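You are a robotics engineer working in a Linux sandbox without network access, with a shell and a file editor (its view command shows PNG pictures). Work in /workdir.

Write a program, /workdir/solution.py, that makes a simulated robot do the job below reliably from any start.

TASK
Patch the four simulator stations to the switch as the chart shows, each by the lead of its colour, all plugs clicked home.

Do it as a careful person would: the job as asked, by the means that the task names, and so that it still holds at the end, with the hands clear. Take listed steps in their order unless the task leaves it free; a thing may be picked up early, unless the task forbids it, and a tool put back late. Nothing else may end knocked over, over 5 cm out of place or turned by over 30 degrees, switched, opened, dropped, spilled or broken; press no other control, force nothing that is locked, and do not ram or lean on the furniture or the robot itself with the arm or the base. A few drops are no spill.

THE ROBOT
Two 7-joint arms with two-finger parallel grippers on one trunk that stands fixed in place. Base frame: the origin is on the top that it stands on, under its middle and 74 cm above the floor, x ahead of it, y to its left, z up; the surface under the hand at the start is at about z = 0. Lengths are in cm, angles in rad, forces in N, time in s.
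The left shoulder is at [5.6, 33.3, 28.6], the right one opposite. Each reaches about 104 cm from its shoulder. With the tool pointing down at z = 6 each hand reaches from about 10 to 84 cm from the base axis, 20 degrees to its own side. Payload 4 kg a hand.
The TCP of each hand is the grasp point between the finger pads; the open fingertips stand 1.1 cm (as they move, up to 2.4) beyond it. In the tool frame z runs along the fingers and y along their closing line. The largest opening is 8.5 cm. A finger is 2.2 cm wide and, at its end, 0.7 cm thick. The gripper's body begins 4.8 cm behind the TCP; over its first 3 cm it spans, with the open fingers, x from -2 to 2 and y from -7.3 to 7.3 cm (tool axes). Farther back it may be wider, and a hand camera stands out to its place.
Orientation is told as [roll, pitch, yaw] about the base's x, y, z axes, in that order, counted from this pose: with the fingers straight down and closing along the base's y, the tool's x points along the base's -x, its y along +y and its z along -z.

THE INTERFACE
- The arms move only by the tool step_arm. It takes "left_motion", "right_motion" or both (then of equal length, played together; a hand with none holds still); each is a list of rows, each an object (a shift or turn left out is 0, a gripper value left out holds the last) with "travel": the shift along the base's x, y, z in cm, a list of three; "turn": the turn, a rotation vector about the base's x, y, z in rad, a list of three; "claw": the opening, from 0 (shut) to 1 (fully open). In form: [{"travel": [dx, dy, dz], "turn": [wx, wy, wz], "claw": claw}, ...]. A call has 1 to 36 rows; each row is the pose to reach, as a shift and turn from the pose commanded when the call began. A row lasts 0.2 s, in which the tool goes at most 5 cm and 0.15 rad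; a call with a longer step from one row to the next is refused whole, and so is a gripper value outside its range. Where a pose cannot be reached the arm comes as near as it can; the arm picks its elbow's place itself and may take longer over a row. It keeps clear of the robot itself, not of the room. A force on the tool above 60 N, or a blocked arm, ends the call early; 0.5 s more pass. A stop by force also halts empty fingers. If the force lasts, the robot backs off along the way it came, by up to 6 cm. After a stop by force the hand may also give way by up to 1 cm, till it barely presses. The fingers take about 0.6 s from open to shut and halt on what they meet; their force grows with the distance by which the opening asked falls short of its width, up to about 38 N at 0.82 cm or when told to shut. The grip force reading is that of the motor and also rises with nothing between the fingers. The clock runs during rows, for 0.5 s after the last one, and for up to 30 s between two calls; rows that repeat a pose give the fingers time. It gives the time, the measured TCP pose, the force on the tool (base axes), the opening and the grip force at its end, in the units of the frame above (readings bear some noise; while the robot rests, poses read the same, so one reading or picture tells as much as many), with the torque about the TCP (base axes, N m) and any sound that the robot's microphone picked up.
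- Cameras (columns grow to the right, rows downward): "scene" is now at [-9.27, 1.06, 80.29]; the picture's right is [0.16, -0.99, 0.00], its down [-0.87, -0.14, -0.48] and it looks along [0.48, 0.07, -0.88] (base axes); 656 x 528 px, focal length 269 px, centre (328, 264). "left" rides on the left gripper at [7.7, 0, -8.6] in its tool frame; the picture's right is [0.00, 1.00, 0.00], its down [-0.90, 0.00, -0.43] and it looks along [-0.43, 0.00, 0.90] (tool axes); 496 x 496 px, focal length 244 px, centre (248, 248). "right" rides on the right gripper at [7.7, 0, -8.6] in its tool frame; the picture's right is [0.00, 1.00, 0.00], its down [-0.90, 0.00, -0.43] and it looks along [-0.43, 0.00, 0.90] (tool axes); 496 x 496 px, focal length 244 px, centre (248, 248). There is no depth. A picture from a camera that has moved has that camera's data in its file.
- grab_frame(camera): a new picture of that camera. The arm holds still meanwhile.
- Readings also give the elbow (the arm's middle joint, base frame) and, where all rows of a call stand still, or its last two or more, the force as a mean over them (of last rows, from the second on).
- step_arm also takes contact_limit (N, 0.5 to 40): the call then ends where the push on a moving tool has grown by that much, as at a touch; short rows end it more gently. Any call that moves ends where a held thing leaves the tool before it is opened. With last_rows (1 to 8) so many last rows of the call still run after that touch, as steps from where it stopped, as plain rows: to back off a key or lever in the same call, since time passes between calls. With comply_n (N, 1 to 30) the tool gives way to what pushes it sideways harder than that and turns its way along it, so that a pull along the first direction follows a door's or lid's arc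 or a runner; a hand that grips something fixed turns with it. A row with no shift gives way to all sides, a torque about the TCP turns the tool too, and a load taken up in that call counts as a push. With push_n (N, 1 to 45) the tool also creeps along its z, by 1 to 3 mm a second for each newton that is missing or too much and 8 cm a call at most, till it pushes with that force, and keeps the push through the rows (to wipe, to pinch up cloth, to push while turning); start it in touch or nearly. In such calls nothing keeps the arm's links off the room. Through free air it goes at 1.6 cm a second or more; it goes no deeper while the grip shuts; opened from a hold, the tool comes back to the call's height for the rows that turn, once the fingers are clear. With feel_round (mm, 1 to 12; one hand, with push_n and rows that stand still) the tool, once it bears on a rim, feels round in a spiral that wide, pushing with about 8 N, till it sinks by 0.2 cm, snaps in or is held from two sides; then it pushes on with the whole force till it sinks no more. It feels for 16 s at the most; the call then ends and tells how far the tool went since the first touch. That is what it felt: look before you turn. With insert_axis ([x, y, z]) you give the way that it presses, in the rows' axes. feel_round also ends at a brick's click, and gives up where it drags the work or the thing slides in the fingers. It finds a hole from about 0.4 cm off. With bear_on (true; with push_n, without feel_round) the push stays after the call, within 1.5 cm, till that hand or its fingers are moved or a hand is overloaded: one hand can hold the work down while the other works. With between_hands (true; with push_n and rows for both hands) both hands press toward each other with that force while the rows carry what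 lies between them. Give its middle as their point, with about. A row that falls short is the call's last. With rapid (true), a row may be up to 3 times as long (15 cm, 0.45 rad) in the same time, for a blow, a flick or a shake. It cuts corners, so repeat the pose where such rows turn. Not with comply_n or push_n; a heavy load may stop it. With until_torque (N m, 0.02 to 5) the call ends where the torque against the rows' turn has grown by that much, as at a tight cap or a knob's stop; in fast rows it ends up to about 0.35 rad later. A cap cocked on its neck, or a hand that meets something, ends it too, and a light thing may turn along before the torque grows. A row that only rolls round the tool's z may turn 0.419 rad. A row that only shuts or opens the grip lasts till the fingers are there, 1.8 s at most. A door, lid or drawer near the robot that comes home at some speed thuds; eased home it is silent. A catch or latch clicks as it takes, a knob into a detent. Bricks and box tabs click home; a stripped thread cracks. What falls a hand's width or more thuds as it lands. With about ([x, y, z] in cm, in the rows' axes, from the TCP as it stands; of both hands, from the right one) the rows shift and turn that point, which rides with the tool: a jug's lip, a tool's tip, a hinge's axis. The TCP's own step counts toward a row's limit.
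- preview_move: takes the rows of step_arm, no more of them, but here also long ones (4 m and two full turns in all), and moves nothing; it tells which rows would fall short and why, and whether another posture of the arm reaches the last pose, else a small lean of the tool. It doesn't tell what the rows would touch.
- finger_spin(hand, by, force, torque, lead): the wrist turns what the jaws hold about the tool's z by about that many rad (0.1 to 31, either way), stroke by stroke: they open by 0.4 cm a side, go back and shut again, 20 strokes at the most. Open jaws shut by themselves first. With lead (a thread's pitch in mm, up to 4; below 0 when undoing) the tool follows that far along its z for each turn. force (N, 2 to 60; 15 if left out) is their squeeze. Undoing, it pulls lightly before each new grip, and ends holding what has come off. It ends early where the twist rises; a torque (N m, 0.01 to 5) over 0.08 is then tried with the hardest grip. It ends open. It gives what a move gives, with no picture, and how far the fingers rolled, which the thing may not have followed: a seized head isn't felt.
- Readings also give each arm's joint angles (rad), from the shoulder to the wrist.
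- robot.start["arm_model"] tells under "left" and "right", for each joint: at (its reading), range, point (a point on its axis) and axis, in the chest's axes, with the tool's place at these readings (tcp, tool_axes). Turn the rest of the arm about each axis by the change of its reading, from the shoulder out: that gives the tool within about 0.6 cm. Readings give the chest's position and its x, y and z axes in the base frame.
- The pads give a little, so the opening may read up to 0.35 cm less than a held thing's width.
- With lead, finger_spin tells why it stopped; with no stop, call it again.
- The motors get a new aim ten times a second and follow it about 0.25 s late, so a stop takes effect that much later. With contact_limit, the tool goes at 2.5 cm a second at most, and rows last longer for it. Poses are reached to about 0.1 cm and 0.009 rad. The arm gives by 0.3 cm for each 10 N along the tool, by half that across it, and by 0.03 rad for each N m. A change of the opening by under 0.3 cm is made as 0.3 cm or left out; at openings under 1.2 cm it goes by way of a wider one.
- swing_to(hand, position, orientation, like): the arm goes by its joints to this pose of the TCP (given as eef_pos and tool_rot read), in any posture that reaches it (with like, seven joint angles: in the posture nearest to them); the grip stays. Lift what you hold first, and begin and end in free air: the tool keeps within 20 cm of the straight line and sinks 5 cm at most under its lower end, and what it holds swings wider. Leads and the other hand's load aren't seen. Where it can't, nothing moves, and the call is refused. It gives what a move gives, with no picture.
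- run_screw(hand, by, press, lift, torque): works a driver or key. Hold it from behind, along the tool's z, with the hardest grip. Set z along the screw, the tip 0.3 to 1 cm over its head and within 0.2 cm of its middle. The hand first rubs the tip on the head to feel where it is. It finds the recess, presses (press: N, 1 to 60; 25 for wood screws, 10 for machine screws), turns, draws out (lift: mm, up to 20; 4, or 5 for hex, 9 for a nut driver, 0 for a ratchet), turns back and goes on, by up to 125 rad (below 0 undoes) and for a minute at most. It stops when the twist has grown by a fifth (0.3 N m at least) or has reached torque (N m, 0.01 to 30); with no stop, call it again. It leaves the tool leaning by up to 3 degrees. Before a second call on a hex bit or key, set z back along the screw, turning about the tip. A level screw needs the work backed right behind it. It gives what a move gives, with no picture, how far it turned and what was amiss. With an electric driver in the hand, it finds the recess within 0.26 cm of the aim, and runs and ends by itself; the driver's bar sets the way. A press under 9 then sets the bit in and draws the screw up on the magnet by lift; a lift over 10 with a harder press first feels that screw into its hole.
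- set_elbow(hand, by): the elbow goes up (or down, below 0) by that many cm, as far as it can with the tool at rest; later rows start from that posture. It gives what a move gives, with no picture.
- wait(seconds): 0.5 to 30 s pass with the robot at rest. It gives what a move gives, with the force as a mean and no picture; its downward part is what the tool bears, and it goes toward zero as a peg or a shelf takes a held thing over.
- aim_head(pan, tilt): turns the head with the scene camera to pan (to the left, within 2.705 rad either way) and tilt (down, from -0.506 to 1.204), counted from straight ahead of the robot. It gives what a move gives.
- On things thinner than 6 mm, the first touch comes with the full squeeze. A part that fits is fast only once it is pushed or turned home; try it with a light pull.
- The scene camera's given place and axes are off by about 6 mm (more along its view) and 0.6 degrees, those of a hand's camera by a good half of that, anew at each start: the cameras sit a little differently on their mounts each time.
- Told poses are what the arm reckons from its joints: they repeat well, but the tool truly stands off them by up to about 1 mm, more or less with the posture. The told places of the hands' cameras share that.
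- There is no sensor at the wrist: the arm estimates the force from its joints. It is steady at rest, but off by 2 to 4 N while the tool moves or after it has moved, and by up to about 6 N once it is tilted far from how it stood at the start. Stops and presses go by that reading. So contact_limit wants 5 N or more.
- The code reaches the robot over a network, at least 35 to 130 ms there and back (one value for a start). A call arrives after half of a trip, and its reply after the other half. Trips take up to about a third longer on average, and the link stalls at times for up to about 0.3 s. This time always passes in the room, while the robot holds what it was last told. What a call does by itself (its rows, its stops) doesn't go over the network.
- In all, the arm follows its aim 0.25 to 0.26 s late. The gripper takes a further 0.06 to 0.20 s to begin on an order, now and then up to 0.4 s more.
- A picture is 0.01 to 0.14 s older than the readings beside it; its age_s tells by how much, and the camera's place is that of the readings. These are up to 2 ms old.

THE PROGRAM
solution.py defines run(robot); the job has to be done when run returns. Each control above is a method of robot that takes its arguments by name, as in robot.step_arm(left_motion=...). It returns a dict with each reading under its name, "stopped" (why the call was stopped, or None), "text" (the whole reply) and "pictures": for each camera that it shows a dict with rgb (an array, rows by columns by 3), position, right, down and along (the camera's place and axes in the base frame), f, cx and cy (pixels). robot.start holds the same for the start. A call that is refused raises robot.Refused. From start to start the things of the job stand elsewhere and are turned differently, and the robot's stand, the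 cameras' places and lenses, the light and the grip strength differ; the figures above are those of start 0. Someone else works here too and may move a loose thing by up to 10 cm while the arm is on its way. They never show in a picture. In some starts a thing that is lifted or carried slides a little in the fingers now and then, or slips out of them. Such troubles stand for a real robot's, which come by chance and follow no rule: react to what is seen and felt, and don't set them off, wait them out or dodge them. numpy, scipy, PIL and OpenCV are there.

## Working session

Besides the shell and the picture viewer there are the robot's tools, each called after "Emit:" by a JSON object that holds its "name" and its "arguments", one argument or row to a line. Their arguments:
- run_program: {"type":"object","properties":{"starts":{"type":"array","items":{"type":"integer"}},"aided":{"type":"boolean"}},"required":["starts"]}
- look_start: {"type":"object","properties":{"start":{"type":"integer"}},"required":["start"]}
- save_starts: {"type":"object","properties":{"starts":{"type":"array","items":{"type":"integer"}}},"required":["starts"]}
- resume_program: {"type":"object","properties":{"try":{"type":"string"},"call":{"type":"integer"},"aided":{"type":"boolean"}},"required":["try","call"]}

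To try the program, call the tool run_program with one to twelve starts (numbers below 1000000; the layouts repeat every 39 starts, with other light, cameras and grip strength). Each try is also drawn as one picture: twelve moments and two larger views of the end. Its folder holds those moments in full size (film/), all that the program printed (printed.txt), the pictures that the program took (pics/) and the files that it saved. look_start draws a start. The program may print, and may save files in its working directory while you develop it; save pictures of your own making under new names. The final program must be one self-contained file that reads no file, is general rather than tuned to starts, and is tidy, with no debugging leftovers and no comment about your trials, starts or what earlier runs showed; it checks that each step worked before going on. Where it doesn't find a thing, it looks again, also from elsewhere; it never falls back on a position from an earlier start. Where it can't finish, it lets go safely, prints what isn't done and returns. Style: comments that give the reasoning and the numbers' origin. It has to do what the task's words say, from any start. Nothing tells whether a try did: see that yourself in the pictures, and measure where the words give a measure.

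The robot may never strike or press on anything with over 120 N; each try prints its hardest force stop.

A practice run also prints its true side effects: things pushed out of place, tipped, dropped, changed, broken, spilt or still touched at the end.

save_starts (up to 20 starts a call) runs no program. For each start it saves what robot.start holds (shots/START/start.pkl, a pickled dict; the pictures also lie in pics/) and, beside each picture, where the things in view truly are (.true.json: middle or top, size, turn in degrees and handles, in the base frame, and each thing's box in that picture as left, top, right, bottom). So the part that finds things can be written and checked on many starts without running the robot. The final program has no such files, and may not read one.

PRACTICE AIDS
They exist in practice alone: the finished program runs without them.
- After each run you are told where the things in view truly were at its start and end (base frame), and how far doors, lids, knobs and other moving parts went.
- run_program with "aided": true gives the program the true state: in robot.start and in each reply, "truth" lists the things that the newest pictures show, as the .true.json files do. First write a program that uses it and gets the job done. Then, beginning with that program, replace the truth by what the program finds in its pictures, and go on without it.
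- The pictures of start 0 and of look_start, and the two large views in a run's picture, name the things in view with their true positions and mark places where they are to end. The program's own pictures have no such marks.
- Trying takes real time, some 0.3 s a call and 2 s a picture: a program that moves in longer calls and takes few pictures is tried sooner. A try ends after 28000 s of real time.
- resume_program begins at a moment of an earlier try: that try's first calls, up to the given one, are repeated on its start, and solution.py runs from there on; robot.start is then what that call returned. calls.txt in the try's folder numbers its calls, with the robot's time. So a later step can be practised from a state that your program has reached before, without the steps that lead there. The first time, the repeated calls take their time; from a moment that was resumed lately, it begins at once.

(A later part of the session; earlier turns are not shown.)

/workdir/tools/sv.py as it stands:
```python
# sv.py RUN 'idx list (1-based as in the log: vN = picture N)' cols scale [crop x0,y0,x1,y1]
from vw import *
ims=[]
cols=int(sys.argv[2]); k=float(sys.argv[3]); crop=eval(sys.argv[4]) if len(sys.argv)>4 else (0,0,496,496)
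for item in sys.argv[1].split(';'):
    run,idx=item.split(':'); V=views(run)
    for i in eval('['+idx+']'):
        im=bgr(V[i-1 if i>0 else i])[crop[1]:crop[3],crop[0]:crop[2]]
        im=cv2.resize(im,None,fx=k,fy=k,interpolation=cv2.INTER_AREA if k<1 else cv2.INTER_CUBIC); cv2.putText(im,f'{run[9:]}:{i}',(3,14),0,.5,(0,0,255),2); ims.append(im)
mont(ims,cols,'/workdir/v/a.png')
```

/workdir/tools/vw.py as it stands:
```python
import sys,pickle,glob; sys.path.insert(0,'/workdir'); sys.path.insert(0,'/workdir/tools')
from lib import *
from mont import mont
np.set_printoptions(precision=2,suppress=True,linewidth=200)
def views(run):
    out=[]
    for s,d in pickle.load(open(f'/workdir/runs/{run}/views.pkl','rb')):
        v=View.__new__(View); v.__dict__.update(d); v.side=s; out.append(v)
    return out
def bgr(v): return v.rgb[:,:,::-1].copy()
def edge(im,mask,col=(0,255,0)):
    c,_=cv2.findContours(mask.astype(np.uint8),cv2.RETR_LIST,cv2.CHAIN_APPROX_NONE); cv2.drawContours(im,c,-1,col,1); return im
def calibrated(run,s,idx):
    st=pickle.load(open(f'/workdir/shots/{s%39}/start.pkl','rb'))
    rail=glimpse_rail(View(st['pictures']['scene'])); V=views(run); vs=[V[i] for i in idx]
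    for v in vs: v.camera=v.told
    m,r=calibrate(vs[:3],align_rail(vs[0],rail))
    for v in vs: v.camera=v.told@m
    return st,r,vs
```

View /workdir/runs/044_start162/film.png

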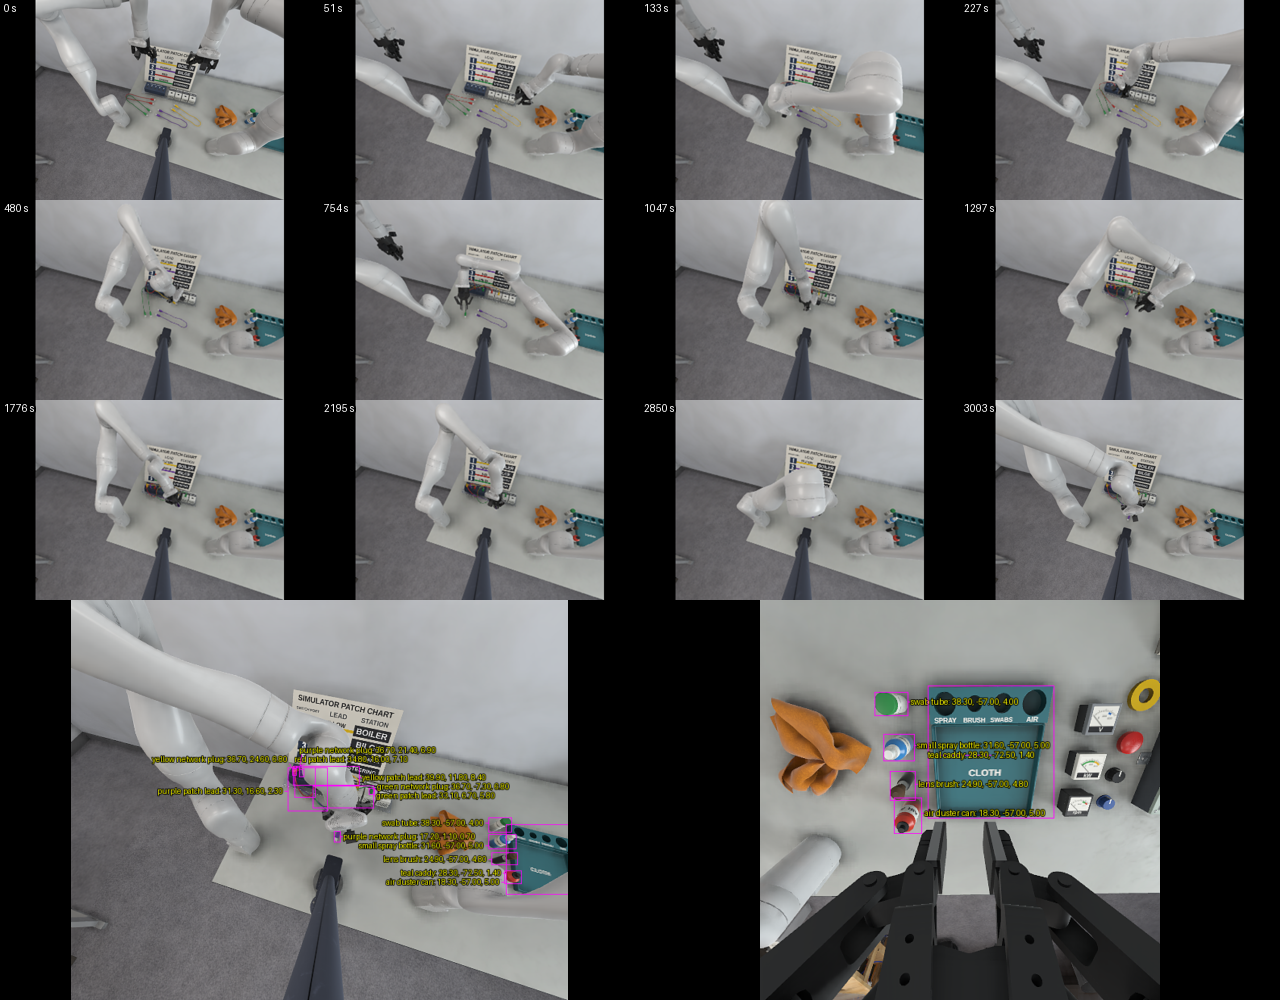

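```bash
cd /workdir/tools; python sv.py '044_start162:93,94,102,103,108,109,119,120' 4 0.8; sed -n '/^ 807/,/^1070/p' ../runs/044_start162/log.txt | cut -c1-250 | head -70
```

```text
 807.3 #368 v87 look_for purple right ['[17.42  9.36  0.62] nose[0.16 0.99 0.  ] roll-0', '[21.59  8.71  0.63] nose[0.17 0.99 0.  ] roll-0'] T[] (1.9s)
 807.3 #368 v87 way_to_port right plug[17.  9.] port 1 lean 70 roll -0.00 cost 11.6 [-1.  0.] way[-4.55  0.    0.  ] (1.9s)
 825.4 #375 v88 look_again [17.44  9.36  0.6 ] nose[0.16 0.99 0.  ] roll0 mis 0.10/0.06 (0.6s)
 829.3 #377 v89 look_again [17.45  9.35  0.6 ] nose[0.16 0.99 0.  ] roll0 mis 0.11/0.06 (0.6s)
 832.6 #379 v89 grip w 1.41 tip[ 0.01 -0.    0.08] lean70.3 (1.4s)
 832.6 #380 v89 onward_route port 1 seat[-1.  0.] run 4.0 way[-4.56  0.    0.  ] (0.1s)
 836.7 #382 v90 check_hold tip[-0.03  0.13  0.07] lean70.2 mis 0.08/0.05 at [17.67  9.98  9.1 ] T[] (0.1s)
 846.3 #385 v91 check_hold tip[-0.06  0.01  0.08] lean70.2 mis 0.08/0.03 at [32.78 21.09  8.45] T[] (0.1s)
 855.2 #387 v91     step_arm {'push_n': 10, 'feel_round': 4, 'insert_axis': [0, 0, -1]} stopped in row 5 (right hand): it sank and bears again, or is held from two sides; the commanded pose is now the measured one ['the right tool went since the firs
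 855.2 #387 v91     SEAT est [-0.09  0.15  0.52]
 855.2 #388 v92 check_hold tip[-0.01  0.01  0.07] lean70.1 mis 0.07/0.03 at [36.81 21.34  7.35] T[] (0.1s)
 855.2 #388 v92 off_seat [-0.09  0.15  0.56] F[-1.5 -1.3  0.5] (0.1s)
 855.2 #388 v92 finds_port True (0.1s)
 860.1 #393 v92     step_arm {} None ['heard: snap'] ['F[-5.2 -5.1 13.1] at[34.4  21.38  8.28] w1.41']
 861.1 #394 v92 press_down snap sank 0.47 (0.0s)
 861.1 #394 v92 push_home DONE purple 1 (0.2s)
 871.2 #398 v92 withdraw to [24.3  21.38 17.96] (0.0s)
 871.2 #398 v92 release seat[-1.  0.] z[ 0.95 -0.01 -0.32] (0.0s)
 882.8 #405 v95 look_for purple right ['[26.44 11.85  0.66] nose[-0.52 -0.85 -0.  ] roll0'] T[] (0.9s)
 882.8 #405 v95 way_to_port left plug[26. 12.] port 8 lean 46 roll 0.00 cost 6.8 [-1. -0.] way[-1.02  0.    0.  ] (0.8s)
 905.0 #416 v98 look_for purple left ['[26.37 11.68  0.62] nose[-0.52 -0.86  0.  ] roll0'] T[] (1.4s)
 905.0 #416 v98 way_to_port left plug[26. 12.] port 8 lean 46 roll 0.00 cost 4.5 [-1. -0.] way[-1.02  0.    0.  ] (1.0s)
 916.0 #421 v99 look_again [26.36 11.66  0.62] nose[-0.52 -0.85  0.  ] roll0 mis 0.16/0.08 (0.5s)
 919.6 #423 v100 look_again [26.37 11.65  0.61] nose[-0.52 -0.85  0.  ] roll-0 mis 0.16/0.09 (0.7s)
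 922.1 #424 v100     step_arm {'contact_limit': 10} stopped in row 3 (left hand): the force on the tool changed by as much as was asked; the commanded pose now lies on the row's line, as far along as the tool got [] ['F[-1.3 -3.4 -0.1] at[27.21 13.15
 924.1 #426 v100     step_arm {'contact_limit': 10} stopped in row 1 (left hand): the force on the tool changed by as much as was asked; the commanded pose now lies on the row's line, as far along as the tool got [] ['F[-2.4 -2.5  0.8] at[27.24 13.04
 925.2 #427 v100 grip w 1.41 tip[-0.   -0.    0.77] lean46.1 (1.2s)
 925.2 #428 v100 onward_route port 8 seat[-1. -0.] run 4.0 way[-1.02  0.    0.  ] (0.0s)
 929.3 #430 v101 check_hold tip[-0.01 -0.13  0.77] lean46.1 mis 0.09/0.03 at [26.13 11.03  9.13] T[] (0.1s)
 938.0 #431 v101     step_arm {'contact_limit': 15} stopped in row 14 (left hand): the force on the tool changed by as much as was asked; the commanded pose now lies on the row's line, as far along as the tool got ['heard: thud'] ['F[ 0.3 -1.2  1.4] 
 938.0 #431 v101 SETBACK in plug_in : the left arm was stopped in row 14 (left hand): the force on the tool changed by as much as was asked; the commanded pose now lies on the row's line, as far along as the tool got  mis 0.09/0.03
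 945.1 #434 v101 withdraw to [24.67 -5.   18.01] (0.0s)
 955.1 #440 v104 look_for purple left ['[30.02  7.41  1.21] nose[-0.37 -0.89 -0.28] roll-0'] T[] (1.8s)
 955.1 #440 v104 way_to_port left plug[30.  7.] port 8 lean 70 roll -0.00 cost 2.8 [-1. -0.] way[-1.17  0.    0.  ] (0.5s)
 966.3 #444 v105 look_again [30.03  7.42  1.21] nose[-0.38 -0.89 -0.27] roll-0 mis 0.13/0.07 (0.4s)
 969.7 #446 v106 look_again [30.01  7.42  1.23] nose[-0.37 -0.89 -0.27] roll-0 mis 0.13/0.07 (0.7s)
 972.7 #448 v106 grip w 1.41 tip[-0.04 -0.    0.15] lean70.1 (1.1s)
 972.7 #449 v106 onward_route port 8 seat[-1. -0.] run 4.0 way[-1.17  0.    0.  ] (0.0s)
 976.5 #451 v107 check_hold tip[-0.02 -0.11  0.15] lean70.1 mis 0.08/0.04 at [29.92  6.71  8.89] T[] (0.1s)
 982.9 #452 v107     step_arm {'contact_limit': 15} stopped in row 11 (left hand): the force on the tool changed by as much as was asked; the commanded pose now lies on the row's line, as far along as the tool got [] ['F[ 0.7  4.6 -2.6] at[30.64 -4.3
 982.9 #452 v107 SETBACK in plug_in : the left arm was stopped in row 11 (left hand): the force on the tool changed by as much as was asked; the commanded pose now lies on the row's line, as far along as the tool got  mis 0.08/0.04
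1004.5 #458 v107 withdraw to [20.59  7.54 17.24] (0.0s)
1014.3 #464 v110 look_for purple left ['[30.03  6.17  0.63] nose[ 0.38 -0.92  0.  ] roll-0'] T[] (1.6s)
1014.3 #464 v110 way_to_port right plug[30.  6.] port 8 lean 30 roll -0.00 cost 37.7 [ 1. -0.] way[1.18 0.7  0.  ] (0.4s)
1014.3 #464 v110 way_to_spot left plug[30.  6.] port None lean 80 roll -0.00 cost 11.4 [25.32  3.34  0.65] nose[-0. -1.  0.] roll0 way[-0.39  0.    0.  ] (3.5s)
1029.2 #468 v111 look_again [30.02  6.19  0.64] nose[ 0.4  -0.92  0.  ] roll-0 mis 0.16/0.08 (0.6s)
1032.8 #470 v112 look_again [30.01  6.21  0.65] nose[ 0.4  -0.92 -0.  ] roll-0 mis 0.15/0.07 (0.6s)
1036.3 #472 v112 grip w 1.41 tip[ 0.08 -0.   -0.08] lean80.1 (1.2s)
1046.7 #474 v112     step_arm {'contact_limit': 8} stopped in row 5 (left hand): the force on the tool changed by as much as was asked; the commanded pose now lies on the row's line, as far along as the tool got [] ['F[ 0.4 -2.1  0.2] at[25.32  3.67 
1056.9 #478 v112 withdraw to [20.31  3.68 16.44] (0.0s)
1056.9 #478 v112 lay_down laid (0.1s)
1067.7 #484 v115 look_for purple left ['[25.63  3.35  0.68] nose[ 0. -1. -0.] roll-0'] T[] (1.2s)
1067.7 #484 v115 way_to_port left plug[26.  3.] port 8 lean 54 roll -0.26 cost 9.0 [-1. -0.] way[-1.65  0.    0.  ] (2.3s)
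1079.4 #489 v116 look_again [25.63  3.35  0.68] nose[ 0. -1. -0.] roll-0 mis 0.16/0.03 (0.5s)
1083.1 #491 v117 look_again [25.61  3.36  0.7 ] nose[ 0.02 -1.   -0.  ] roll-1 mis 0.16/0.05 (0.7s)
1088.1 #495 v117 grip w 1.44 tip[ 0.02 -0.    0.34] lean53.9 (1.3s)
1088.1 #496 v117 onward_route port 8 seat[-1. -0.] run 4.0 way[-1.68  0.    0.  ] (0.1s)
1092.2 #498 v118 check_hold tip[-0.01 -0.08  0.35] lean54.0 mis 0.07/0.04 at [25.74  2.77  9.  ] T[] (0.1s)
1097.8 #499 v118     step_arm {'contact_limit': 15} stopped in row 14 (left hand): the force on the tool changed by as much as was asked; the commanded pose now lies on the row's line, as far along as the tool got [] ['F[-0.7  4.5 -3.5] at[29.09 -4.9
1097.8 #499 v118 SETBACK in plug_in : the left arm was stopped in row 14 (left hand): the force on the tool changed by as much as was asked; the commanded pose now lies on the row's line, as far along as the tool got  mis 0.07/0.04
1114.6 #504 v118 withdraw to [26.28  4.74 16.41] (0.0s)
1122.9 #510 v121 look_for purple left ['[25.9   3.15  1.05] nose[-0.11 -0.94 -0.31] roll0'] T[] (1.4s)
1122.9 #510 v121 way_to_port left plug[26.  3.] port 8 lean 62 roll 0.00 cost 11.2 [-1. -0.] way[-1.45  0.    0.  ] (0.2s)
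1132.3 #514 v122 look_again [25.82  3.14  1.16] nose[-0.08 -0.93 -0.36] roll0 mis 0.11/0.07 (0.5s)
1135.8 #516 v123 look_again [25.79  3.13  1.2 ] nose[-0.09 -0.93 -0.35] roll180 mis 0.13/0.08 (0.8s)
1139.0 #518 v123 grip w 1.41 tip[-0.04 -0.    0.25] lean62.2 (1.4s)
1139.0 #519 v123 onward_route port 8 seat[-1. -0.] run 4.0 way[-1.47  0.    0.  ] (0.0s)
1142.8 #521 v124 check_hold tip[-0.03 -0.09  0.25] lean62.3 mis 0.08/0.04 at [25.79  2.55  8.81] T[] (0.1s)
1147.9 #522 v124     step_arm {'contact_limit': 15} stopped in row 11 (left hand): the force on the tool changed by as much as was asked; the commanded pose now lies on the row's line, as far along as the tool got [] ['F[-0.2  4.6 -4.2] at[28.79 -4.9
1147.9 #522 v124 SETBACK in plug_in : the left arm was stopped in row 11 (left hand): the force on the tool changed by as much as was asked; the commanded pose now lies on the row's line, as far along as the tool got  mis 0.08/0.04
```

View /workdir/v/a.png

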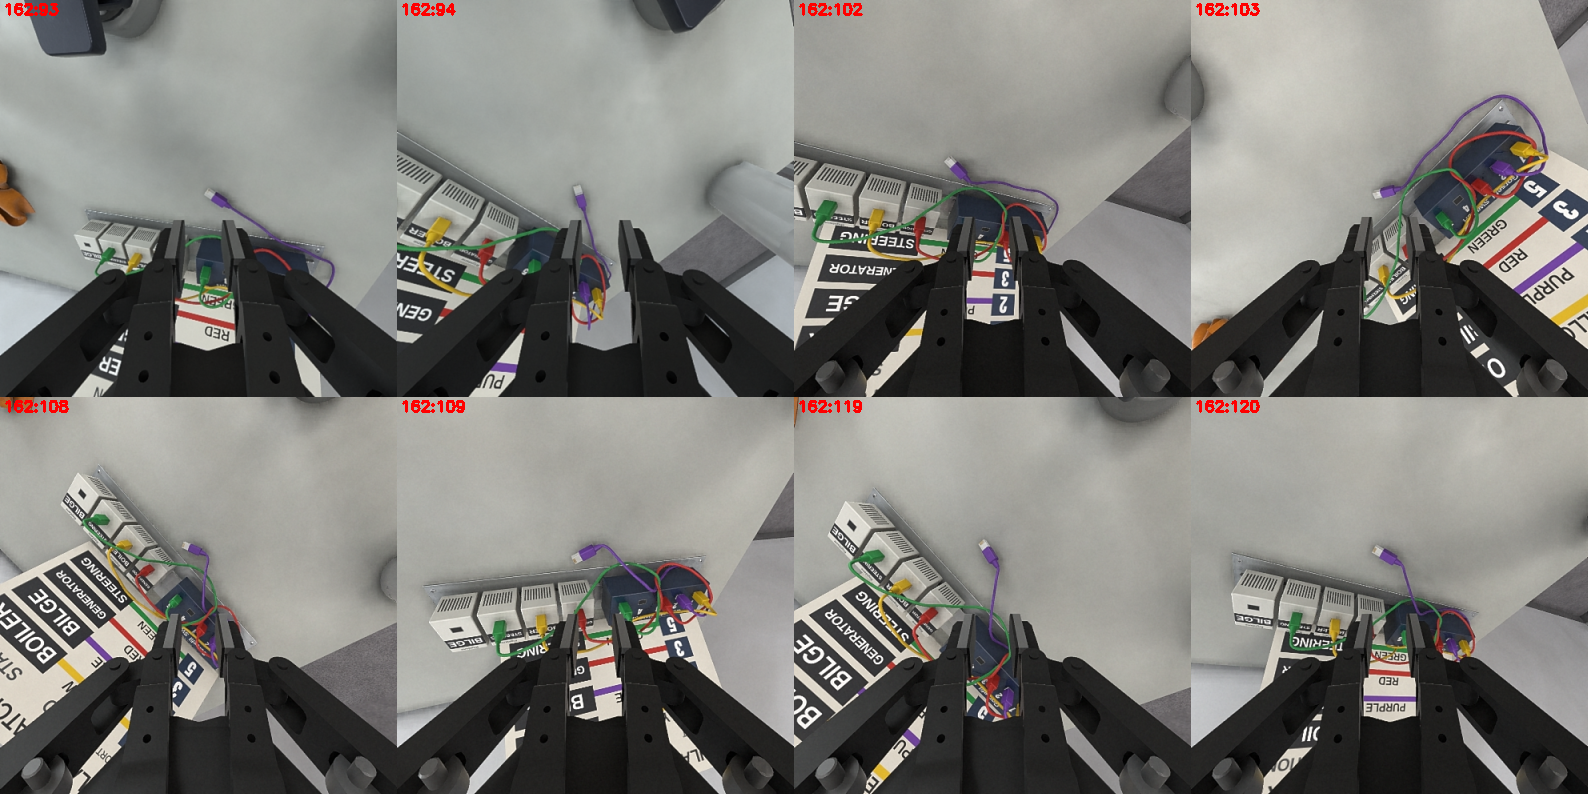

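```bash
cd /workdir/tools; cat crop2.py; python crop2.py '044_start162:1:103,109,119,126,134,142,176,199,222,242,289,309' 4 400 9
```

```text
# crop2.py 'run:port:idxs;...' cols size radius
from vw import *
import re
ims=[]; S=int(sys.argv[3]); R=float(sys.argv[4])
for item in sys.argv[1].split(';'):
    run,port,idx=item.split(':'); V=views(run); L=open(f'/workdir/runs/{run}/log.txt').read()
    m=re.search(r'survey \w+ \[\s*([\d.]+)\s+([\d.]+)',L); rail=pose([float(m.group(1)),float(m.group(2)),0],np.eye(3))
    p=port_points(rail)[int(port)]+0.8*Z
    for i in eval('['+idx+']'):
        v=V[i-1 if i>0 else i]; c=v.project(p); k=v.scale_at(p)
        r=int(R*k); im=cv2.getRectSubPix(bgr(v),(2*r,2*r),tuple(map(float,c))); im=cv2.resize(im,(S,S),interpolation=cv2.INTER_CUBIC)
        cv2.putText(im,f'{run[9:]}:{i}',(3,14),0,.5,(0,0,255),2); ims.append(im)
mont(ims,int(sys.argv[2]),'/workdir/v/a.png')
```

View /workdir/v/a.png

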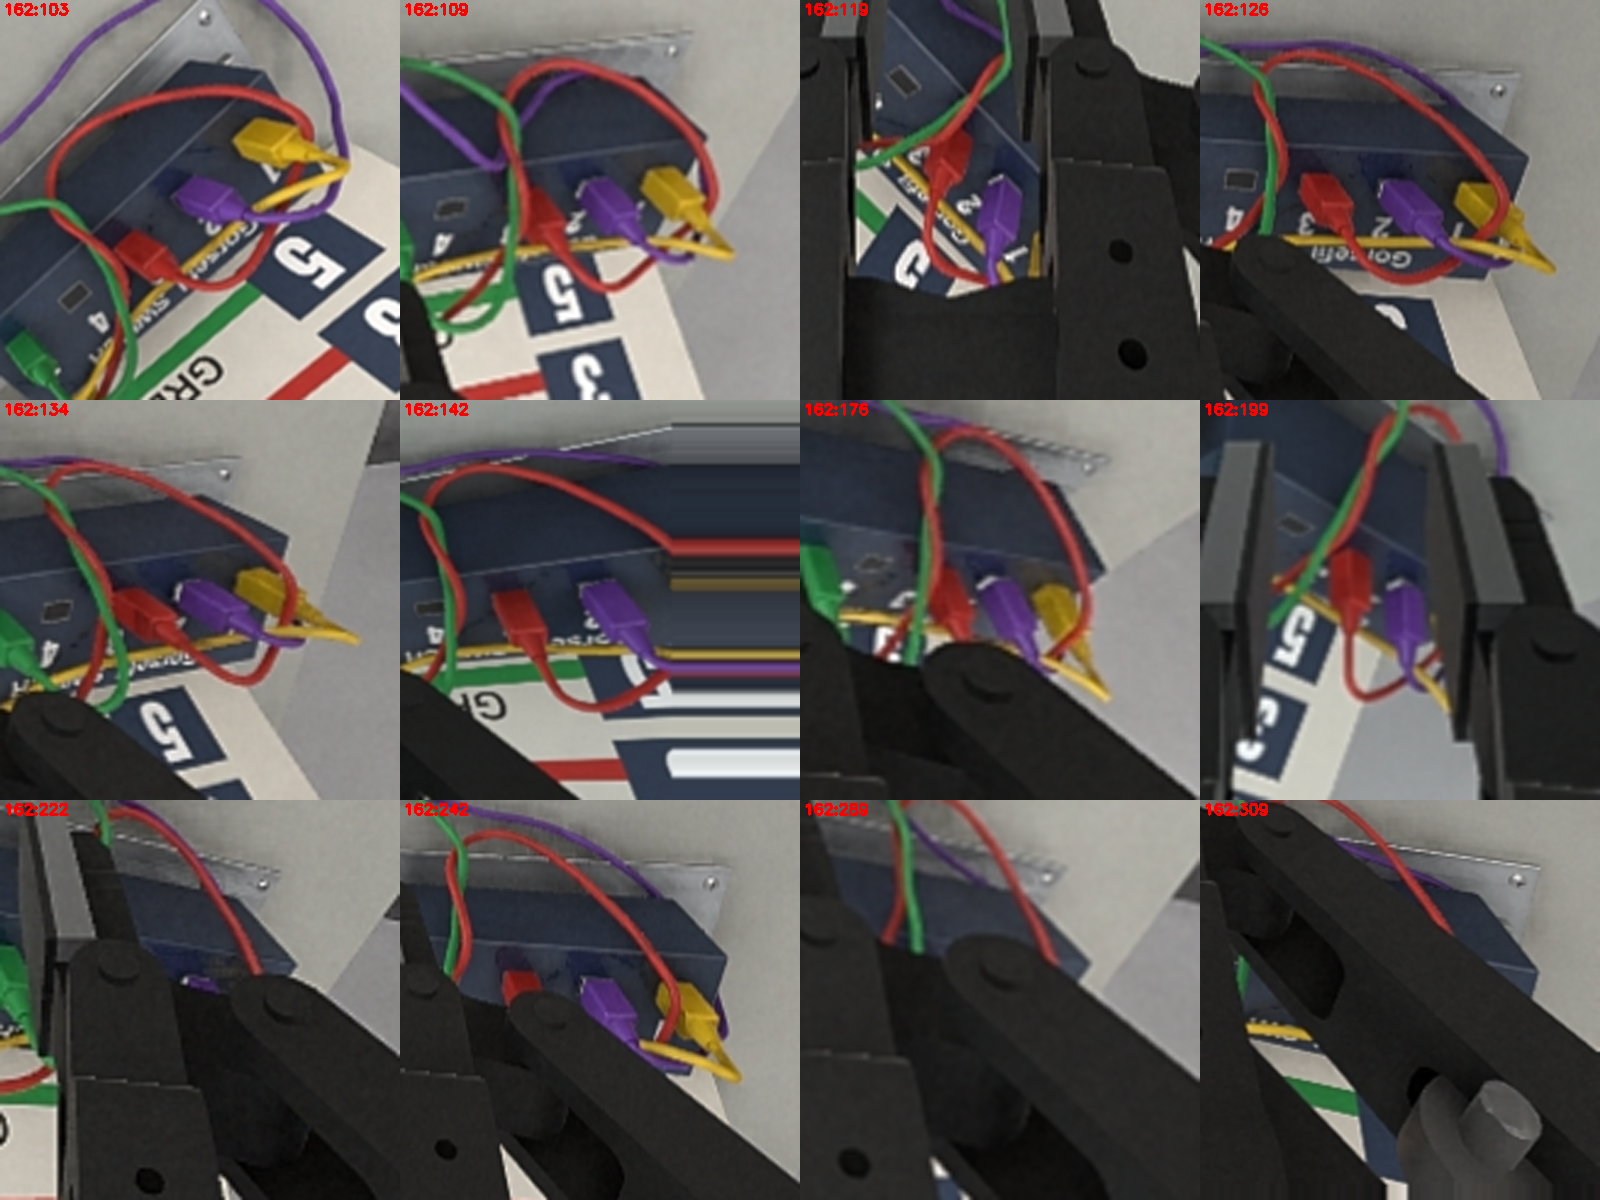

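```bash
cd /workdir; cat > tools/snagstat.py <<'EOF'
import glob,re,sys,collections
S=collections.defaultdict(lambda:[0,0,[]])
for f in sorted(glob.glob('/workdir/runs/0[34]*_start*/log.txt')):
    run=f.split('/')[-2]
    if int(run[:3])<36 or run.startswith('043'): continue
    done={}; col=None; cur=None; first={}
    for l in open(f):
        m=re.search(r'look_for (\w+)',l)
        if m: col=m.group(1)
        m=re.search(r'onward_route port (\d) .*way\[(.*?)\]',l)
        if m:
            w=m.group(2).split(); cur=(col,int(m.group(1)),done.get(col),float(w[-1]))
            if cur[2] is not None and col not in first:
                first[col]=cur; S[(cur[2],cur[3]>5)][0]+=1
            else: cur=None
        if 'SETBACK in plug_in' in l and 'force on the tool' in l and cur:
            S[(cur[2],cur[3]>5)][1]+=1; S[(cur[2],cur[3]>5)][2].append(run); cur=None
        m=re.search(r'DONE (\w+) (\d)',l)
        if m: done[m.group(1)]=int(m.group(2)); cur=None
for k in sorted(S): print(k,S[k])
EOF
python tools/snagstat.py; for s in 172 167 183; do python tools/att.py 044_start$s | cut -c1-170; done; grep -h "above 60\|60 N" runs/044_start*/log.txt | cut -c1-260
```

```text
(1, False) [40, 3, ['037_start26', '040_start63', '044_start162']]
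(2, False) [38, 0, []]
(4, False) [50, 0, []]
(5, False) [20, 0, []]
(6, False) [2, 0, []]
(6, True) [47, 3, ['037_start25', '040_start53', '042_start103']]
(8, False) [2, 0, []]
(8, True) [6, 0, []]
== 044_start172 [36.62, 11.08]
  68 v15 red (-7,11) h-85 p0 r0 T? r-62 p2F w1.40 CLASS
 101 v20 red (-7,11) h-85 p0 r0 T? r70 p2F w1.40 OK
 173 v28 red (-12,11) h-121 p-0 r90 T? l38 p5R
 202 v31 red (-12,11) h-119 p-6 r90 T? l38 p5R w1.28 est(-0.1,-0.4,0.7) sweep est(0.7,-0.1,1.4) OFFPORT
 296 v40 red (-10,10) h-154 p-0 r90 T? l80 spot(-12,3) w1.40 laid
 344 v44 red (-11,4) h-144 p-0 r-0 T? l54 p5F w1.40 est(0.1,-0.5,1.2) sweep est(-0.6,-0.2,0.8) OK
 442 v53 yel (-7,-8) h81 p2 r-0 T? l46 p6F w1.40 est(0.2,-0.4,0.6) OK
 519 v61 yel (-5,-5) h-106 p-0 r0 T? l70/0.41 p0L | (-5,-5) h-106 p-0 r0 T? l80/0.41 spot(-12,-4) w1.60 ASKEW
 586 v66 yel (-5,-5) h-106 p0 r0 T? l70/0.41 p0L | (-5,-5) h-106 p0 r0 T? l80/0.41 spot(-12,-4) w1.64 laid
 643 v71 yel (-12,-4) h-137 p0 r-0 T? r38/0.41 p0F | (-12,-4) h-137 p0 r-0 T? l62 spot(-15,3)
 679 v74 yel (-12,-3) h-136 p-0 r0 T? r38/0.41 p0F | (-12,-3) h-136 p-0 r0 T? r80 spot(-15,3) w1.56 est(-0.3,-0.3,1.0) sweep est(-1.0,-0.1,0.8) OFFPORT
 801 v83 yel (-12,-4,z2.2) h-108 p-51 r-2 T? r30 p0F w1.44 est(0.5,-0.4,1.1) sweep est(-0.7,0.1,0.8) OK
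 923 v93 gre (-16,21) h-92 p-0 r0 T? r70 p4F
 947 v95 gre (-16,21) h-92 p0 r0 T? r70 p4F w1.40 est(0.4,0.3,1.0) sweep est(0.5,-0.4,0.8) OFFPORT
1074 v106 gre (-22,22) h-139 p-0 r-0 T? r62 p4F w1.40 OK
1134 v114 gre (-13,13) h162 p-2 r-43 T? l54/-0.41 p7F
1161 v117 gre (-13,13) h162 p-4 r42 T? l54/0.41 p7F w1.32 CLASS
1210 v122 gre (-13,13) h159 p-4 r126 T? l46/-0.41 p7F MET
1254 v127 gre (-13,13) h159 p-3 r129 T? l-62/-0.30 p7F | (-13,13) h159 p-3 r129 T? l80/0.41 spot(-19,11) w1.36 laid
1311 v132 gre (-18,11) h168 p-0 r90 T? r38 p7R
1346 v135 gre (-18,11) h168 p-0 r90 T? r38 p7R w1.44 CLASS
1402 v140 gre (-18,11) h168 p-0 r180 T? l38 p7F
1428 v143 gre (-18,11) h168 p-0 r-0 T? l38 p7F w1.40 OK
1500 v151 pur (-18,-2) h126 p-0 r-0 T? r38 p1F
1523 v153 pur (-18,-1) h125 p-8 r-0 T? r38 p1F w1.40 est(0.3,0.2,1.0) finds_port-short
1615 v161 pur (-18,-1) h132 p-15 r-0 T? r30 p1F w1.40 OK
1700 v169 pur (-25,1) h-155 p-0 r90 T? l54 p8F
1720 v171 pur (-25,1) h-155 p0 r0 T? l54 p8F w1.36 CLASS
1749 v176 pur (-25,1) h-154 p0 r111 T? r30/0.30 p8R | (-25,1) h-154 p0 r111 T? l80/0.13 spot(-22,-3)
1775 v179 pur (-26,1) h-154 p-0 r90 T? r38 p8R w1.28 OK
1890 v188 inspect filled [0, 1, 2, 4, 5, 6, 7, 8] raised {5: array([-0 NOSNAP
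1941 v192 inspect filled [0, 1, 2, 4, 5, 6, 7, 8] raised {5: array([-0 NOSNAP NOSNAP
2018 v196 inspect filled [0, 1, 2, 4, 5, 6, 7, 8] raised {} (1.7s)
== 044_start167 [36.72, 10.92]
  76 v15 red (-7,9) h-94 p0 r0 T? r70 p2F MET
 108 v20 red (-7,9) h-94 p-0 r0 T? r62/0.13 p2F w1.47 ASKEW
 150 v25 red (-7,9) h-94 p-0 r0 T? r62/0.13 p2F | (-7,9) h-94 p-0 r0 T? r80 spot(-22,3) w1.41 laid
 201 v30 red (-22,3) h-127 p-11 r0 T? r38 p5F w1.41 OK
 257 v38 red (-15,1) h-128 p-0 r0 T? r54 p2F w1.32 CLASS
 299 v43 red (-15,1) h-127 p-0 r90 T? l38 p2L | (-15,1) h-127 p-0 r90 T? r80 spot(-22,3)
 332 v46 red (-15,1) h-127 p-1 r92 T? l30 p2L w1.32 CLASS
 385 v51 red (-15,1) h-127 p-0 r90 T? l38 p2L | (-15,1) h-127 p-0 r90 T? l80 spot(-22,3) w1.29 est(-0.3,-0.7,1.2) sweep est(0.1,0.6,0.8) OFFPORT
 520 v61 red (-14,1) h-162 p1 r113 T? l54/0.41 p2L | (-14,1) h-162 p1 r113 T? l80/0.30 spot(-22,3) w1.41 CLASS
 571 v66 red MISSED
 653 v74 red (-14,1) h-162 p0 r19 T? r54/0.30 p2F | (-14,1) h-162 p0 r19 T? l80/0.30 spot(-22,3) w1.41 laid
 704 v79 red (-22,4) h171 p-1 r39 T? r54/0.41 p2F
 734 v82 red (-22,4) h173 p-2 r42 T? r54/0.41 p2F w1.41 OK
 814 v90 yel (-8,-2) h69 p-0 r-0 T? l38 p6F
 840 v93 yel (-8,-2) h69 p0 r-0 T? l38 p6F w1.41 OK
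 911 v101 yel (-8,1) h-125 p-5 r0 T? l62 p0L | (-8,1) h-125 p-5 r0 T? l80 spot(-15,3) MET
 963 v106 yel (-10,-1) h-148 p-9 r-0 T? l54 p0L | (-10,-1) h-148 p-9 r-0 T? l80 spot(-15,-0) w1.41 CLASS
1011 v111 yel (-10,-1) h-148 p-10 r-0 T? l80 spot(-15,3) w1.41 laid
1055 v116 yel (-15,3) h177 p-9 r-0 T? r38 p0F
1083 v119 yel (-15,3) h178 p-7 r0 T? r38 p0F w1.41 OK
1172 v127 gre (-19,8) h-91 p-0 r0 T? r62 p4F w1.41 OK
1238 v135 gre (-23,9) h-151 p0 r90 T? r30 p7R ref w1.32 OK
1349 v143 pur (-15,-9) h96 p0 r-0 T? r38/0.41 p1F | (-19,-10) h96 p0 r-0 T? r80/0.26 spot(-22,-0) w1.56 OK
1425 v151 pur (-24,-3) h-144 p0 r90 T? r38 p8R w1.41 CLASS
1477 v156 pur (-24,-3) h-145 p0 r180 T? l54 p8F
1499 v159 pur (-24,-3) h-145 p0 r-0 T? l54 p8F w1.41 OK
1599 v168 inspect filled [0, 1, 2, 4, 5, 6, 7, 8] raised {5: array([-0 NOSNAP
1681 v172 inspect filled [0, 1, 2, 4, 5, 6, 7, 8] raised {5: array([-0 NOSNAP
1769 v176 inspect filled [0, 1, 2, 4, 5, 6, 7, 8] raised {} (2.9s)
== 044_start183 [36.7, 10.95]
  67 v15 red (-6,18) h-88 p-0 r0 T? r70/0.26 p2F w1.53 ASKEW
 114 v20 red (-6,18) h-90 p0 r0 T? r70/0.26 p2F w1.53 ASKEW
 155 v25 red (-6,18) h-91 p0 r0 T? r62/0.26 p2F | (-6,18) h-91 p0 r0 T? r80/0.26 spot(-15,7) w1.53 laid
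 205 v30 red (-14,7) h-113 p-0 r0 T? r62 p2F MET
 232 v35 red (-15,10) h-95 p-0 r0 T? r62 p2F MET
 265 v40 red (-14,7) h-114 p-0 r0 T? r54 p2F MET
 293 v45 red (-15,10) h-95 p0 r90 T? r-62 p2R MET
 331 v50 red (-14,7) h-113 p-0 r180 T? r-54 p2F MET
 365 v55 red (-15,10) h-96 p0 r90 T? r-62 p2R MET
 393 v60 red (-14,7) h-113 p-0 r0 T? r54 p2F | (-14,7) h-113 p-0 r0 T? r100 spot(-8,7) MET
 431 v65 red (-15,10) h-96 p0 r90 T? r-54 p2R | (-15,10) h-96 p0 r90 T? r100 spot(-22,7) w1.41 laid
 474 v70 red (-22,7) h-110 p-10 r0 T? r38 p5F w1.41 OK
 536 v78 red (-13,3) h-134 p-7 r90 T? r54 p2F w1.32 CLASS
 583 v83 red (-13,3) h-136 p-0 r90 T? l38 p2L | (-13,3) h-136 p-0 r90 T? r80 spot(-18,7)
 622 v86 red (-13,3) h-136 p-0 r90 T? l38 p2L MET
 675 v91 red (-13,3) h-135 p-2 r89 T? l46 p2L | (-13,3) h-135 p-2 r89 T? l80 spot(-18,7) w1.32 OK
 752 v99 yel (-6,2) h88 p0 r0 T? l38/-0.26 p6F w1.44 OK
 818 v107 yel (-12,3) h102 p-0 r90 T? l70 p0L w1.32 OK
 918 v115 gre (-17,12) h-84 p0 r0 T? r70 p4F
 949 v118 gre (-17,12) h-84 p0 r0 T? r70 p4F w1.41 OK
1010 v125 gre (-21,12) h-151 p-0 r90 T? r38 p7R w1.32 OK
1097 v133 pur (-21,1) h157 p0 r-0 T? r38 p1F w1.41 OK
1183 v141 pur (-19,6) h-178 p-0 r90 T? r38 p8R w1.32 OK
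1287 v150 inspect filled [0, 1, 2, 4, 5, 6, 7, 8] raised {} (1.6s)
 600.0 #264 v67     step_arm {} stopped in row 1 (left hand): the force on the tool passed its limit at 60 N (the readings are from after the stop); the commanded pose is now the measured one [] ['F[0.3 3.6 5.5] at[30.72 13.84  2.69] w1.48']
 316.2 #156 v41     step_arm {} stopped in row 2 (left hand): the force on the tool passed its limit at 60 N (the readings are from after the stop); the commanded pose is now the measured one [] ['F[-0.4 -1.5  1. ] at[34.43 -1.71  8.75] w1.40']
```

```bash
cd /workdir; grep -h "offsets_in.*5:" runs/044_start1*/log.txt | cut -c1-150 | awk '{$1="";$2="";$3="";$4="";print}' | head -40; echo; grep -n "limit at" runs/044_start*/log.txt | cut -c1-60; sed -n '/^ 205/,/^ 475/p' runs/044_start183/log.txt | grep -v "look_for\|withdraw\|way_to" | sed 's/stopped in row/row/; s/the force on the tool changed.*got//' | cut -c1-190 | head -50
```

```text
    right el21 {5: [0.03, -0.01], 6: [0.03, 0.01], 7: [0.08, 0.03], 8: [0.12, 0.0]} (0.2s)
    right el31 {5: [0.02, -0.03], 6: [0.03, 0.07], 7: [0.05, 0.02], 8: [0.1, 0.0]} (0.3s)
    left el21 {5: [0.07, 0.11], 6: [0.04, -0.0], 7: [0.06, 0.0], 8: [0.08, 0.0]} (0.3s)
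    left el36 {5: [0.12, 0.44], 6: [0.03, -0.06], 7: [0.0, 0.0], 8: [-0.02, 0.01]} (0.3s)
    left el21 {5: [0.0, 0.06], 6: [0.05, 0.0], 7: [0.07, 0.01], 8: [0.09, -0.01]} (0.2s)
    left el36 {5: [-0.03, 0.26], 6: [0.04, -0.07], 7: [0.03, 0.0], 8: [-0.03, 0.02]} (0.2s)
    left el26 {5: [-0.0, 0.03], 6: [0.06, -0.01], 7: [0.06, 0.01]} (0.2s)
    left el36 {5: [-0.05, 0.37], 6: [0.01, -0.05], 7: [0.0, 0.0], 8: [-0.06, 0.0]} (0.3s)
    right el22 {5: [0.04, 0.07], 6: [-0.02, -0.15], 7: [-0.01, 0.0], 8: [0.04, 0.04]} (0.3s)
    right el38 {5: [0.1, 0.1], 6: [0.07, 0.06], 7: [0.0, -0.06], 8: [0.03, 0.0]} (0.2s)
    right el22 {5: [0.05, 0.05], 6: [-0.02, -0.12], 7: [-0.01, 0.0], 8: [0.03, 0.03]} (0.3s)
    right el38 {5: [0.1, 0.1], 6: [0.09, 0.06], 7: [0.01, -0.05], 8: [0.01, 0.0]} (0.3s)
    left el21 {5: [-0.09, 0.1], 6: [-0.09, -0.02], 7: [-0.03, 0.02], 8: [-0.07, -0.01]} (0.3s)
    left el35 {5: [-0.02, 0.36], 6: [-0.11, -0.03], 7: [-0.06, 0.0], 8: [-0.09, -0.05]} (0.3s)
    left el21 {5: [-0.1, 0.09], 6: [-0.09, -0.02], 7: [-0.02, 0.03], 8: [-0.07, -0.0]} (0.3s)
    left el35 {5: [-0.12, 0.29], 6: [-0.15, 0.0], 7: [-0.09, 0.03], 8: [-0.1, -0.05]} (0.3s)
    left el27 {5: [-0.08, 0.08], 6: [-0.05, -0.03], 7: [-0.01, 0.03]} (0.3s)
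    left el35 {5: [-0.15, 0.28], 6: [-0.14, 0.0], 7: [-0.07, 0.03], 8: [-0.09, -0.04]} (0.3s)
    right el23 {5: [-0.01, 0.29], 6: [-0.0, 0.04], 7: [-0.03, 0.0], 8: [0.06, -0.0]} (0.3s)
    right el39 {5: [-0.1, 0.3], 6: [-0.02, 0.03], 7: [0.0, -0.01], 8: [0.15, 0.0]} (0.2s)
    right el23 {5: [-0.03, 0.18], 6: [-0.0, 0.0], 7: [-0.04, 0.0], 8: [0.04, -0.03]} (0.3s)
    right el39 {5: [-0.12, 0.16], 6: [-0.02, 0.06], 7: [0.01, -0.02], 8: [0.16, 0.0]} (0.3s)
    right el23 {5: [-0.04, 0.23], 6: [0.01, 0.06], 7: [-0.03, -0.01], 8: [0.06, 0.0]} (0.3s)
    right el39 {5: [-0.11, 0.14], 6: [0.01, 0.08], 7: [0.05, 0.0], 8: [0.19, -0.01]} (0.2s)
    left el22 {5: [-0.02, 0.0], 6: [-0.03, -0.05], 7: [-0.01, 0.01], 8: [0.02, 0.01]} (0.2s)
    left el36 {5: [-0.13, 0.4], 6: [-0.17, -0.03], 7: [-0.15, -0.0], 8: [-0.1, 0.0]} (0.2s)
    right el22 {5: [-0.02, 0.09], 6: [-0.06, -0.14], 7: [-0.03, 0.01], 8: [0.04, -0.01]} (0.2s)
    right el39 {5: [-0.09, 0.09], 6: [-0.11, 0.0], 7: [-0.05, -0.0], 8: [0.03, 0.01]} (0.2s)
    left el25 {5: [-0.05, -0.01], 6: [-0.02, 0.0], 7: [-0.04, 0.0], 8: [-0.05, 0.04]} (0.3s)
    left el37 {5: [-0.04, 0.04], 6: [-0.0, 0.28], 7: [0.0, -0.06], 8: [-0.03, 0.0]} (0.2s)
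    left el25 {5: [-0.04, -0.02], 6: [-0.03, 0.01], 7: [-0.03, 0.0], 8: [-0.05, 0.05]} (0.4s)
    left el37 {5: [-0.03, 0.08], 6: [-0.03, 0.31], 7: [0.0, -0.01], 8: [-0.02, 0.0]} (0.2s)
    left el25 {5: [-0.06, 0.01], 6: [-0.05, 0.0], 7: [-0.03, -0.04], 8: [-0.03, 0.01]} (0.2s)
    left el37 {5: [0.03, 0.12], 6: [0.02, 0.28], 7: [0.06, -0.04], 8: [0.01, 0.0]} (0.3s)
    left el21 {5: [0.08, 0.0], 6: [0.08, -0.11], 7: [0.03, 0.02], 8: [0.0, 0.01]} (0.2s)
    left el27 {5: [0.08, -0.03], 6: [0.07, -0.04], 7: [0.06, 0.03]} (0.1s)
    right el23 {5: [0.08, 0.12], 6: [0.01, -0.05], 7: [0.03, 0.0], 8: [-0.01, 0.0]} (0.3s)
    right el37 {5: [0.13, 0.04], 6: [0.09, 0.0], 7: [0.1, -0.01], 8: [0.04, -0.0]} (0.2s)
    left el21 {5: [0.06, 0.0], 6: [0.04, 0.06], 7: [0.09, 0.01], 8: [0.05, -0.02]} (0.3s)
    left el35 {5: None, 6: [0.08, 0.02], 7: [0.08, -0.02], 8: [-0.01, -0.04]} (0.3s)

runs/044_start157/log.txt:96: 600.0 #264 v67     step_arm {}
runs/044_start174/log.txt:58: 316.2 #156 v41     step_arm {}
runs/044_start186/log.txt:174: 862.5 #396 v98     step_arm {
 211.4 #110 v31 look_again [22.54  6.92  0.68] nose[-0.41 -0.91 -0.  ] roll0 mis 0.17/0.10 (0.6s)
 215.2 #112 v32 look_again [22.55  6.92  0.66] nose[-0.41 -0.91  0.  ] roll0 mis 0.19/0.10 (0.8s)
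 217.8 #113 v32     step_arm {'contact_limit': 10} row 3 (right hand):  [] ['F[-1.4 -0.5  1.5] at[22.95  7.9   3.64] w2.40']
 217.8 #113 v32 SETBACK in grip : the fingers met something over the red plug  mis 0.19/0.10
 240.4 #125 v36 look_again [21.47  9.95  0.72] nose[-0.09 -1.    0.  ] roll90 mis 0.18/0.13 (0.7s)
 244.2 #127 v37 look_again [21.47  9.96  0.67] nose[-0.1  -0.99  0.  ] roll0 mis 0.19/0.13 (0.7s)
 246.7 #128 v37     step_arm {'contact_limit': 10} row 3 (right hand):  [] ['F[-1.6 -1.3 -0.6] at[21.59 11.14  3.91] w2.40']
 246.7 #128 v37 SETBACK in grip : the fingers met something over the red plug  mis 0.19/0.13
 272.3 #141 v41 look_again [22.54  6.94  0.68] nose[-0.41 -0.91 -0.  ] roll0 mis 0.17/0.10 (0.6s)
 276.1 #143 v42 look_again [22.56  6.94  0.67] nose[-0.41 -0.91  0.  ] roll-0 mis 0.19/0.10 (0.7s)
 278.6 #144 v42     step_arm {'contact_limit': 10} row 3 (right hand):  [] ['F[-0.5 -1.9  0.6] at[23.12  8.19  3.58] w2.40']
 278.6 #144 v42 SETBACK in grip : the fingers met something over the red plug  mis 0.19/0.10
 308.9 #160 v46 look_again [21.42  9.97  0.73] nose[-0.1  -0.99  0.  ] roll90 mis 0.23/0.16 (0.5s)
 312.6 #162 v47 look_again [21.42  9.97  0.7 ] nose[-0.11 -0.99  0.01] roll0 mis 0.25/0.17 (0.7s)
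 315.0 #163 v47     step_arm {'contact_limit': 10} row 3 (right hand):  [] ['F[-0.3 -0.8  0.8] at[21.55 11.16  3.89] w2.40']
 315.0 #163 v47 SETBACK in grip : the fingers met something over the red plug  mis 0.25/0.17
 342.2 #175 v51 look_again [22.51  6.97  0.72] nose[-0.41 -0.91  0.  ] roll180 mis 0.17/0.11 (0.6s)
 346.0 #177 v52 look_again [22.51  6.98  0.68] nose[-0.41 -0.91  0.01] roll0 mis 0.21/0.12 (0.6s)
 348.4 #178 v52     step_arm {'contact_limit': 10} row 3 (right hand):  [] ['F[-2.7 -2.2  0.5] at[23.05  8.24  3.58] w2.40']
 348.4 #178 v52 SETBACK in grip : the fingers met something over the red plug  mis 0.21/0.12
 370.5 #190 v56 look_again [21.42  9.96  0.73] nose[-0.12 -0.99  0.  ] roll90 mis 0.18/0.12 (0.6s)
 374.2 #192 v57 look_again [21.44  9.94  0.69] nose[-0.11 -0.99  0.01] roll0 mis 0.19/0.12 (0.7s)
 376.6 #193 v57     step_arm {'contact_limit': 10} row 3 (right hand):  [] ['F[-1.4 -2.   0.7] at[21.6  11.06  3.91] w2.40']
 376.6 #193 v57 SETBACK in grip : the fingers met something over the red plug  mis 0.19/0.12
 411.1 #208 v61 look_again [22.54  6.93  0.66] nose[-0.41 -0.91 -0.  ] roll0 mis 0.14/0.10 (0.3s)
 414.6 #210 v62 look_again [22.56  6.93  0.65] nose[-0.41 -0.91  0.  ] roll-0 mis 0.15/0.09 (0.4s)
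 416.9 #211 v62     step_arm {'contact_limit': 10} row 3 (right hand):  [] ['F[-1.5 -1.8  0.6] at[23.13  8.23  3.58] w2.40']
 416.9 #211 v62 SETBACK in grip : the fingers met something over the red plug  mis 0.15/0.09
 438.4 #223 v66 look_again [21.45  9.86  0.72] nose[-0.12 -0.99 -0.  ] roll90 mis 0.20/0.13 (0.3s)
 441.9 #225 v67 look_again [21.45  9.85  0.71] nose[-0.12 -0.99 -0.01] roll91 mis 0.20/0.13 (0.4s)
 444.1 #226 v67     step_arm {'contact_limit': 10} row 3 (right hand):  [] ['F[0.1 0.3 1.1] at[21.46  9.38  3.48] w2.40']
 446.9 #229 v67 grip w 1.41 tip[-0.04 -0.    0.4 ] lean100.3 (0.7s)
 464.9 #234 v67 lay_down laid (0.1s)
 481.1 #243 v71 look_again [15.02  6.72  0.86] nose[-0.34 -0.93 -0.16] roll-0 mis 0.13/0.04 (0.5s)
 484.7 #245 v72 look_again [15.03  6.71  0.83] nose[-0.34 -0.93 -0.16] roll0 mis 0.14/0.04 (0.6s)
 488.2 #247 v72 grip w 1.41 tip[ 0.15 -0.    0.58] lean38.2 (1.2s)
 488.2 #248 v72 onward_route port 5 seat[-1. -0.] run 4.0 way[-1.21  0.    0.  ] (0.0s)
 492.2 #250 v73 check_hold tip[ 0.1  -0.08  0.58] lean38.2 mis 0.09/0.04 at [14.89  6.08  9.01] T[] (0.1s)
 499.4 #252 v74 check_hold tip[ 0.21 -0.    0.57] lean38.2 mis 0.16/0.02 at [32.72  3.81  8.52] T[] (0.1s)
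 510.4 #254 v74     step_arm {'push_n': 10, 'feel_round': 4, 'insert_axis': [0, 0, -1]} row 5 (right hand): it sank and bears again, or is held from two sides; the commanded pose is now the 
 510.4 #254 v74     SEAT est [-0.18 -0.05  0.44]
 510.4 #255 v75 check_hold tip[0.27 0.02 0.57] lean38.2 mis 0.16/0.02 at [36.56  3.75  7.3 ] T[] (0.1s)
 510.4 #255 v75 off_seat [-0.19 -0.04  0.51] F[-0.9  1.5 -3.4] (0.1s)
 510.4 #255 v75 finds_port True (0.1s)
 515.3 #260 v75     step_arm {} None ['heard: snap'] ['F[-3.1 -0.8 13. ] at[34.47  3.73  8.95] w1.41']
 516.3 #261 v75 press_down snap sank 0.51 (0.0s)
 516.3 #261 v75 push_home DONE red 5 (0.2s)
 525.8 #265 v75 release seat[-1. -0.] z[ 0.64  0.03 -0.76] (0.0s)
 551.7 #276 v79 look_again [23.44  2.67  0.7 ] nose[-0.74 -0.67 -0.  ] roll0 mis 0.13/0.08 (0.9s)
 555.9 #278 v80 look_again [23.44  2.67  0.68] nose[-0.75 -0.66 -0.  ] roll0 mis 0.14/0.08 (0.8s)
```

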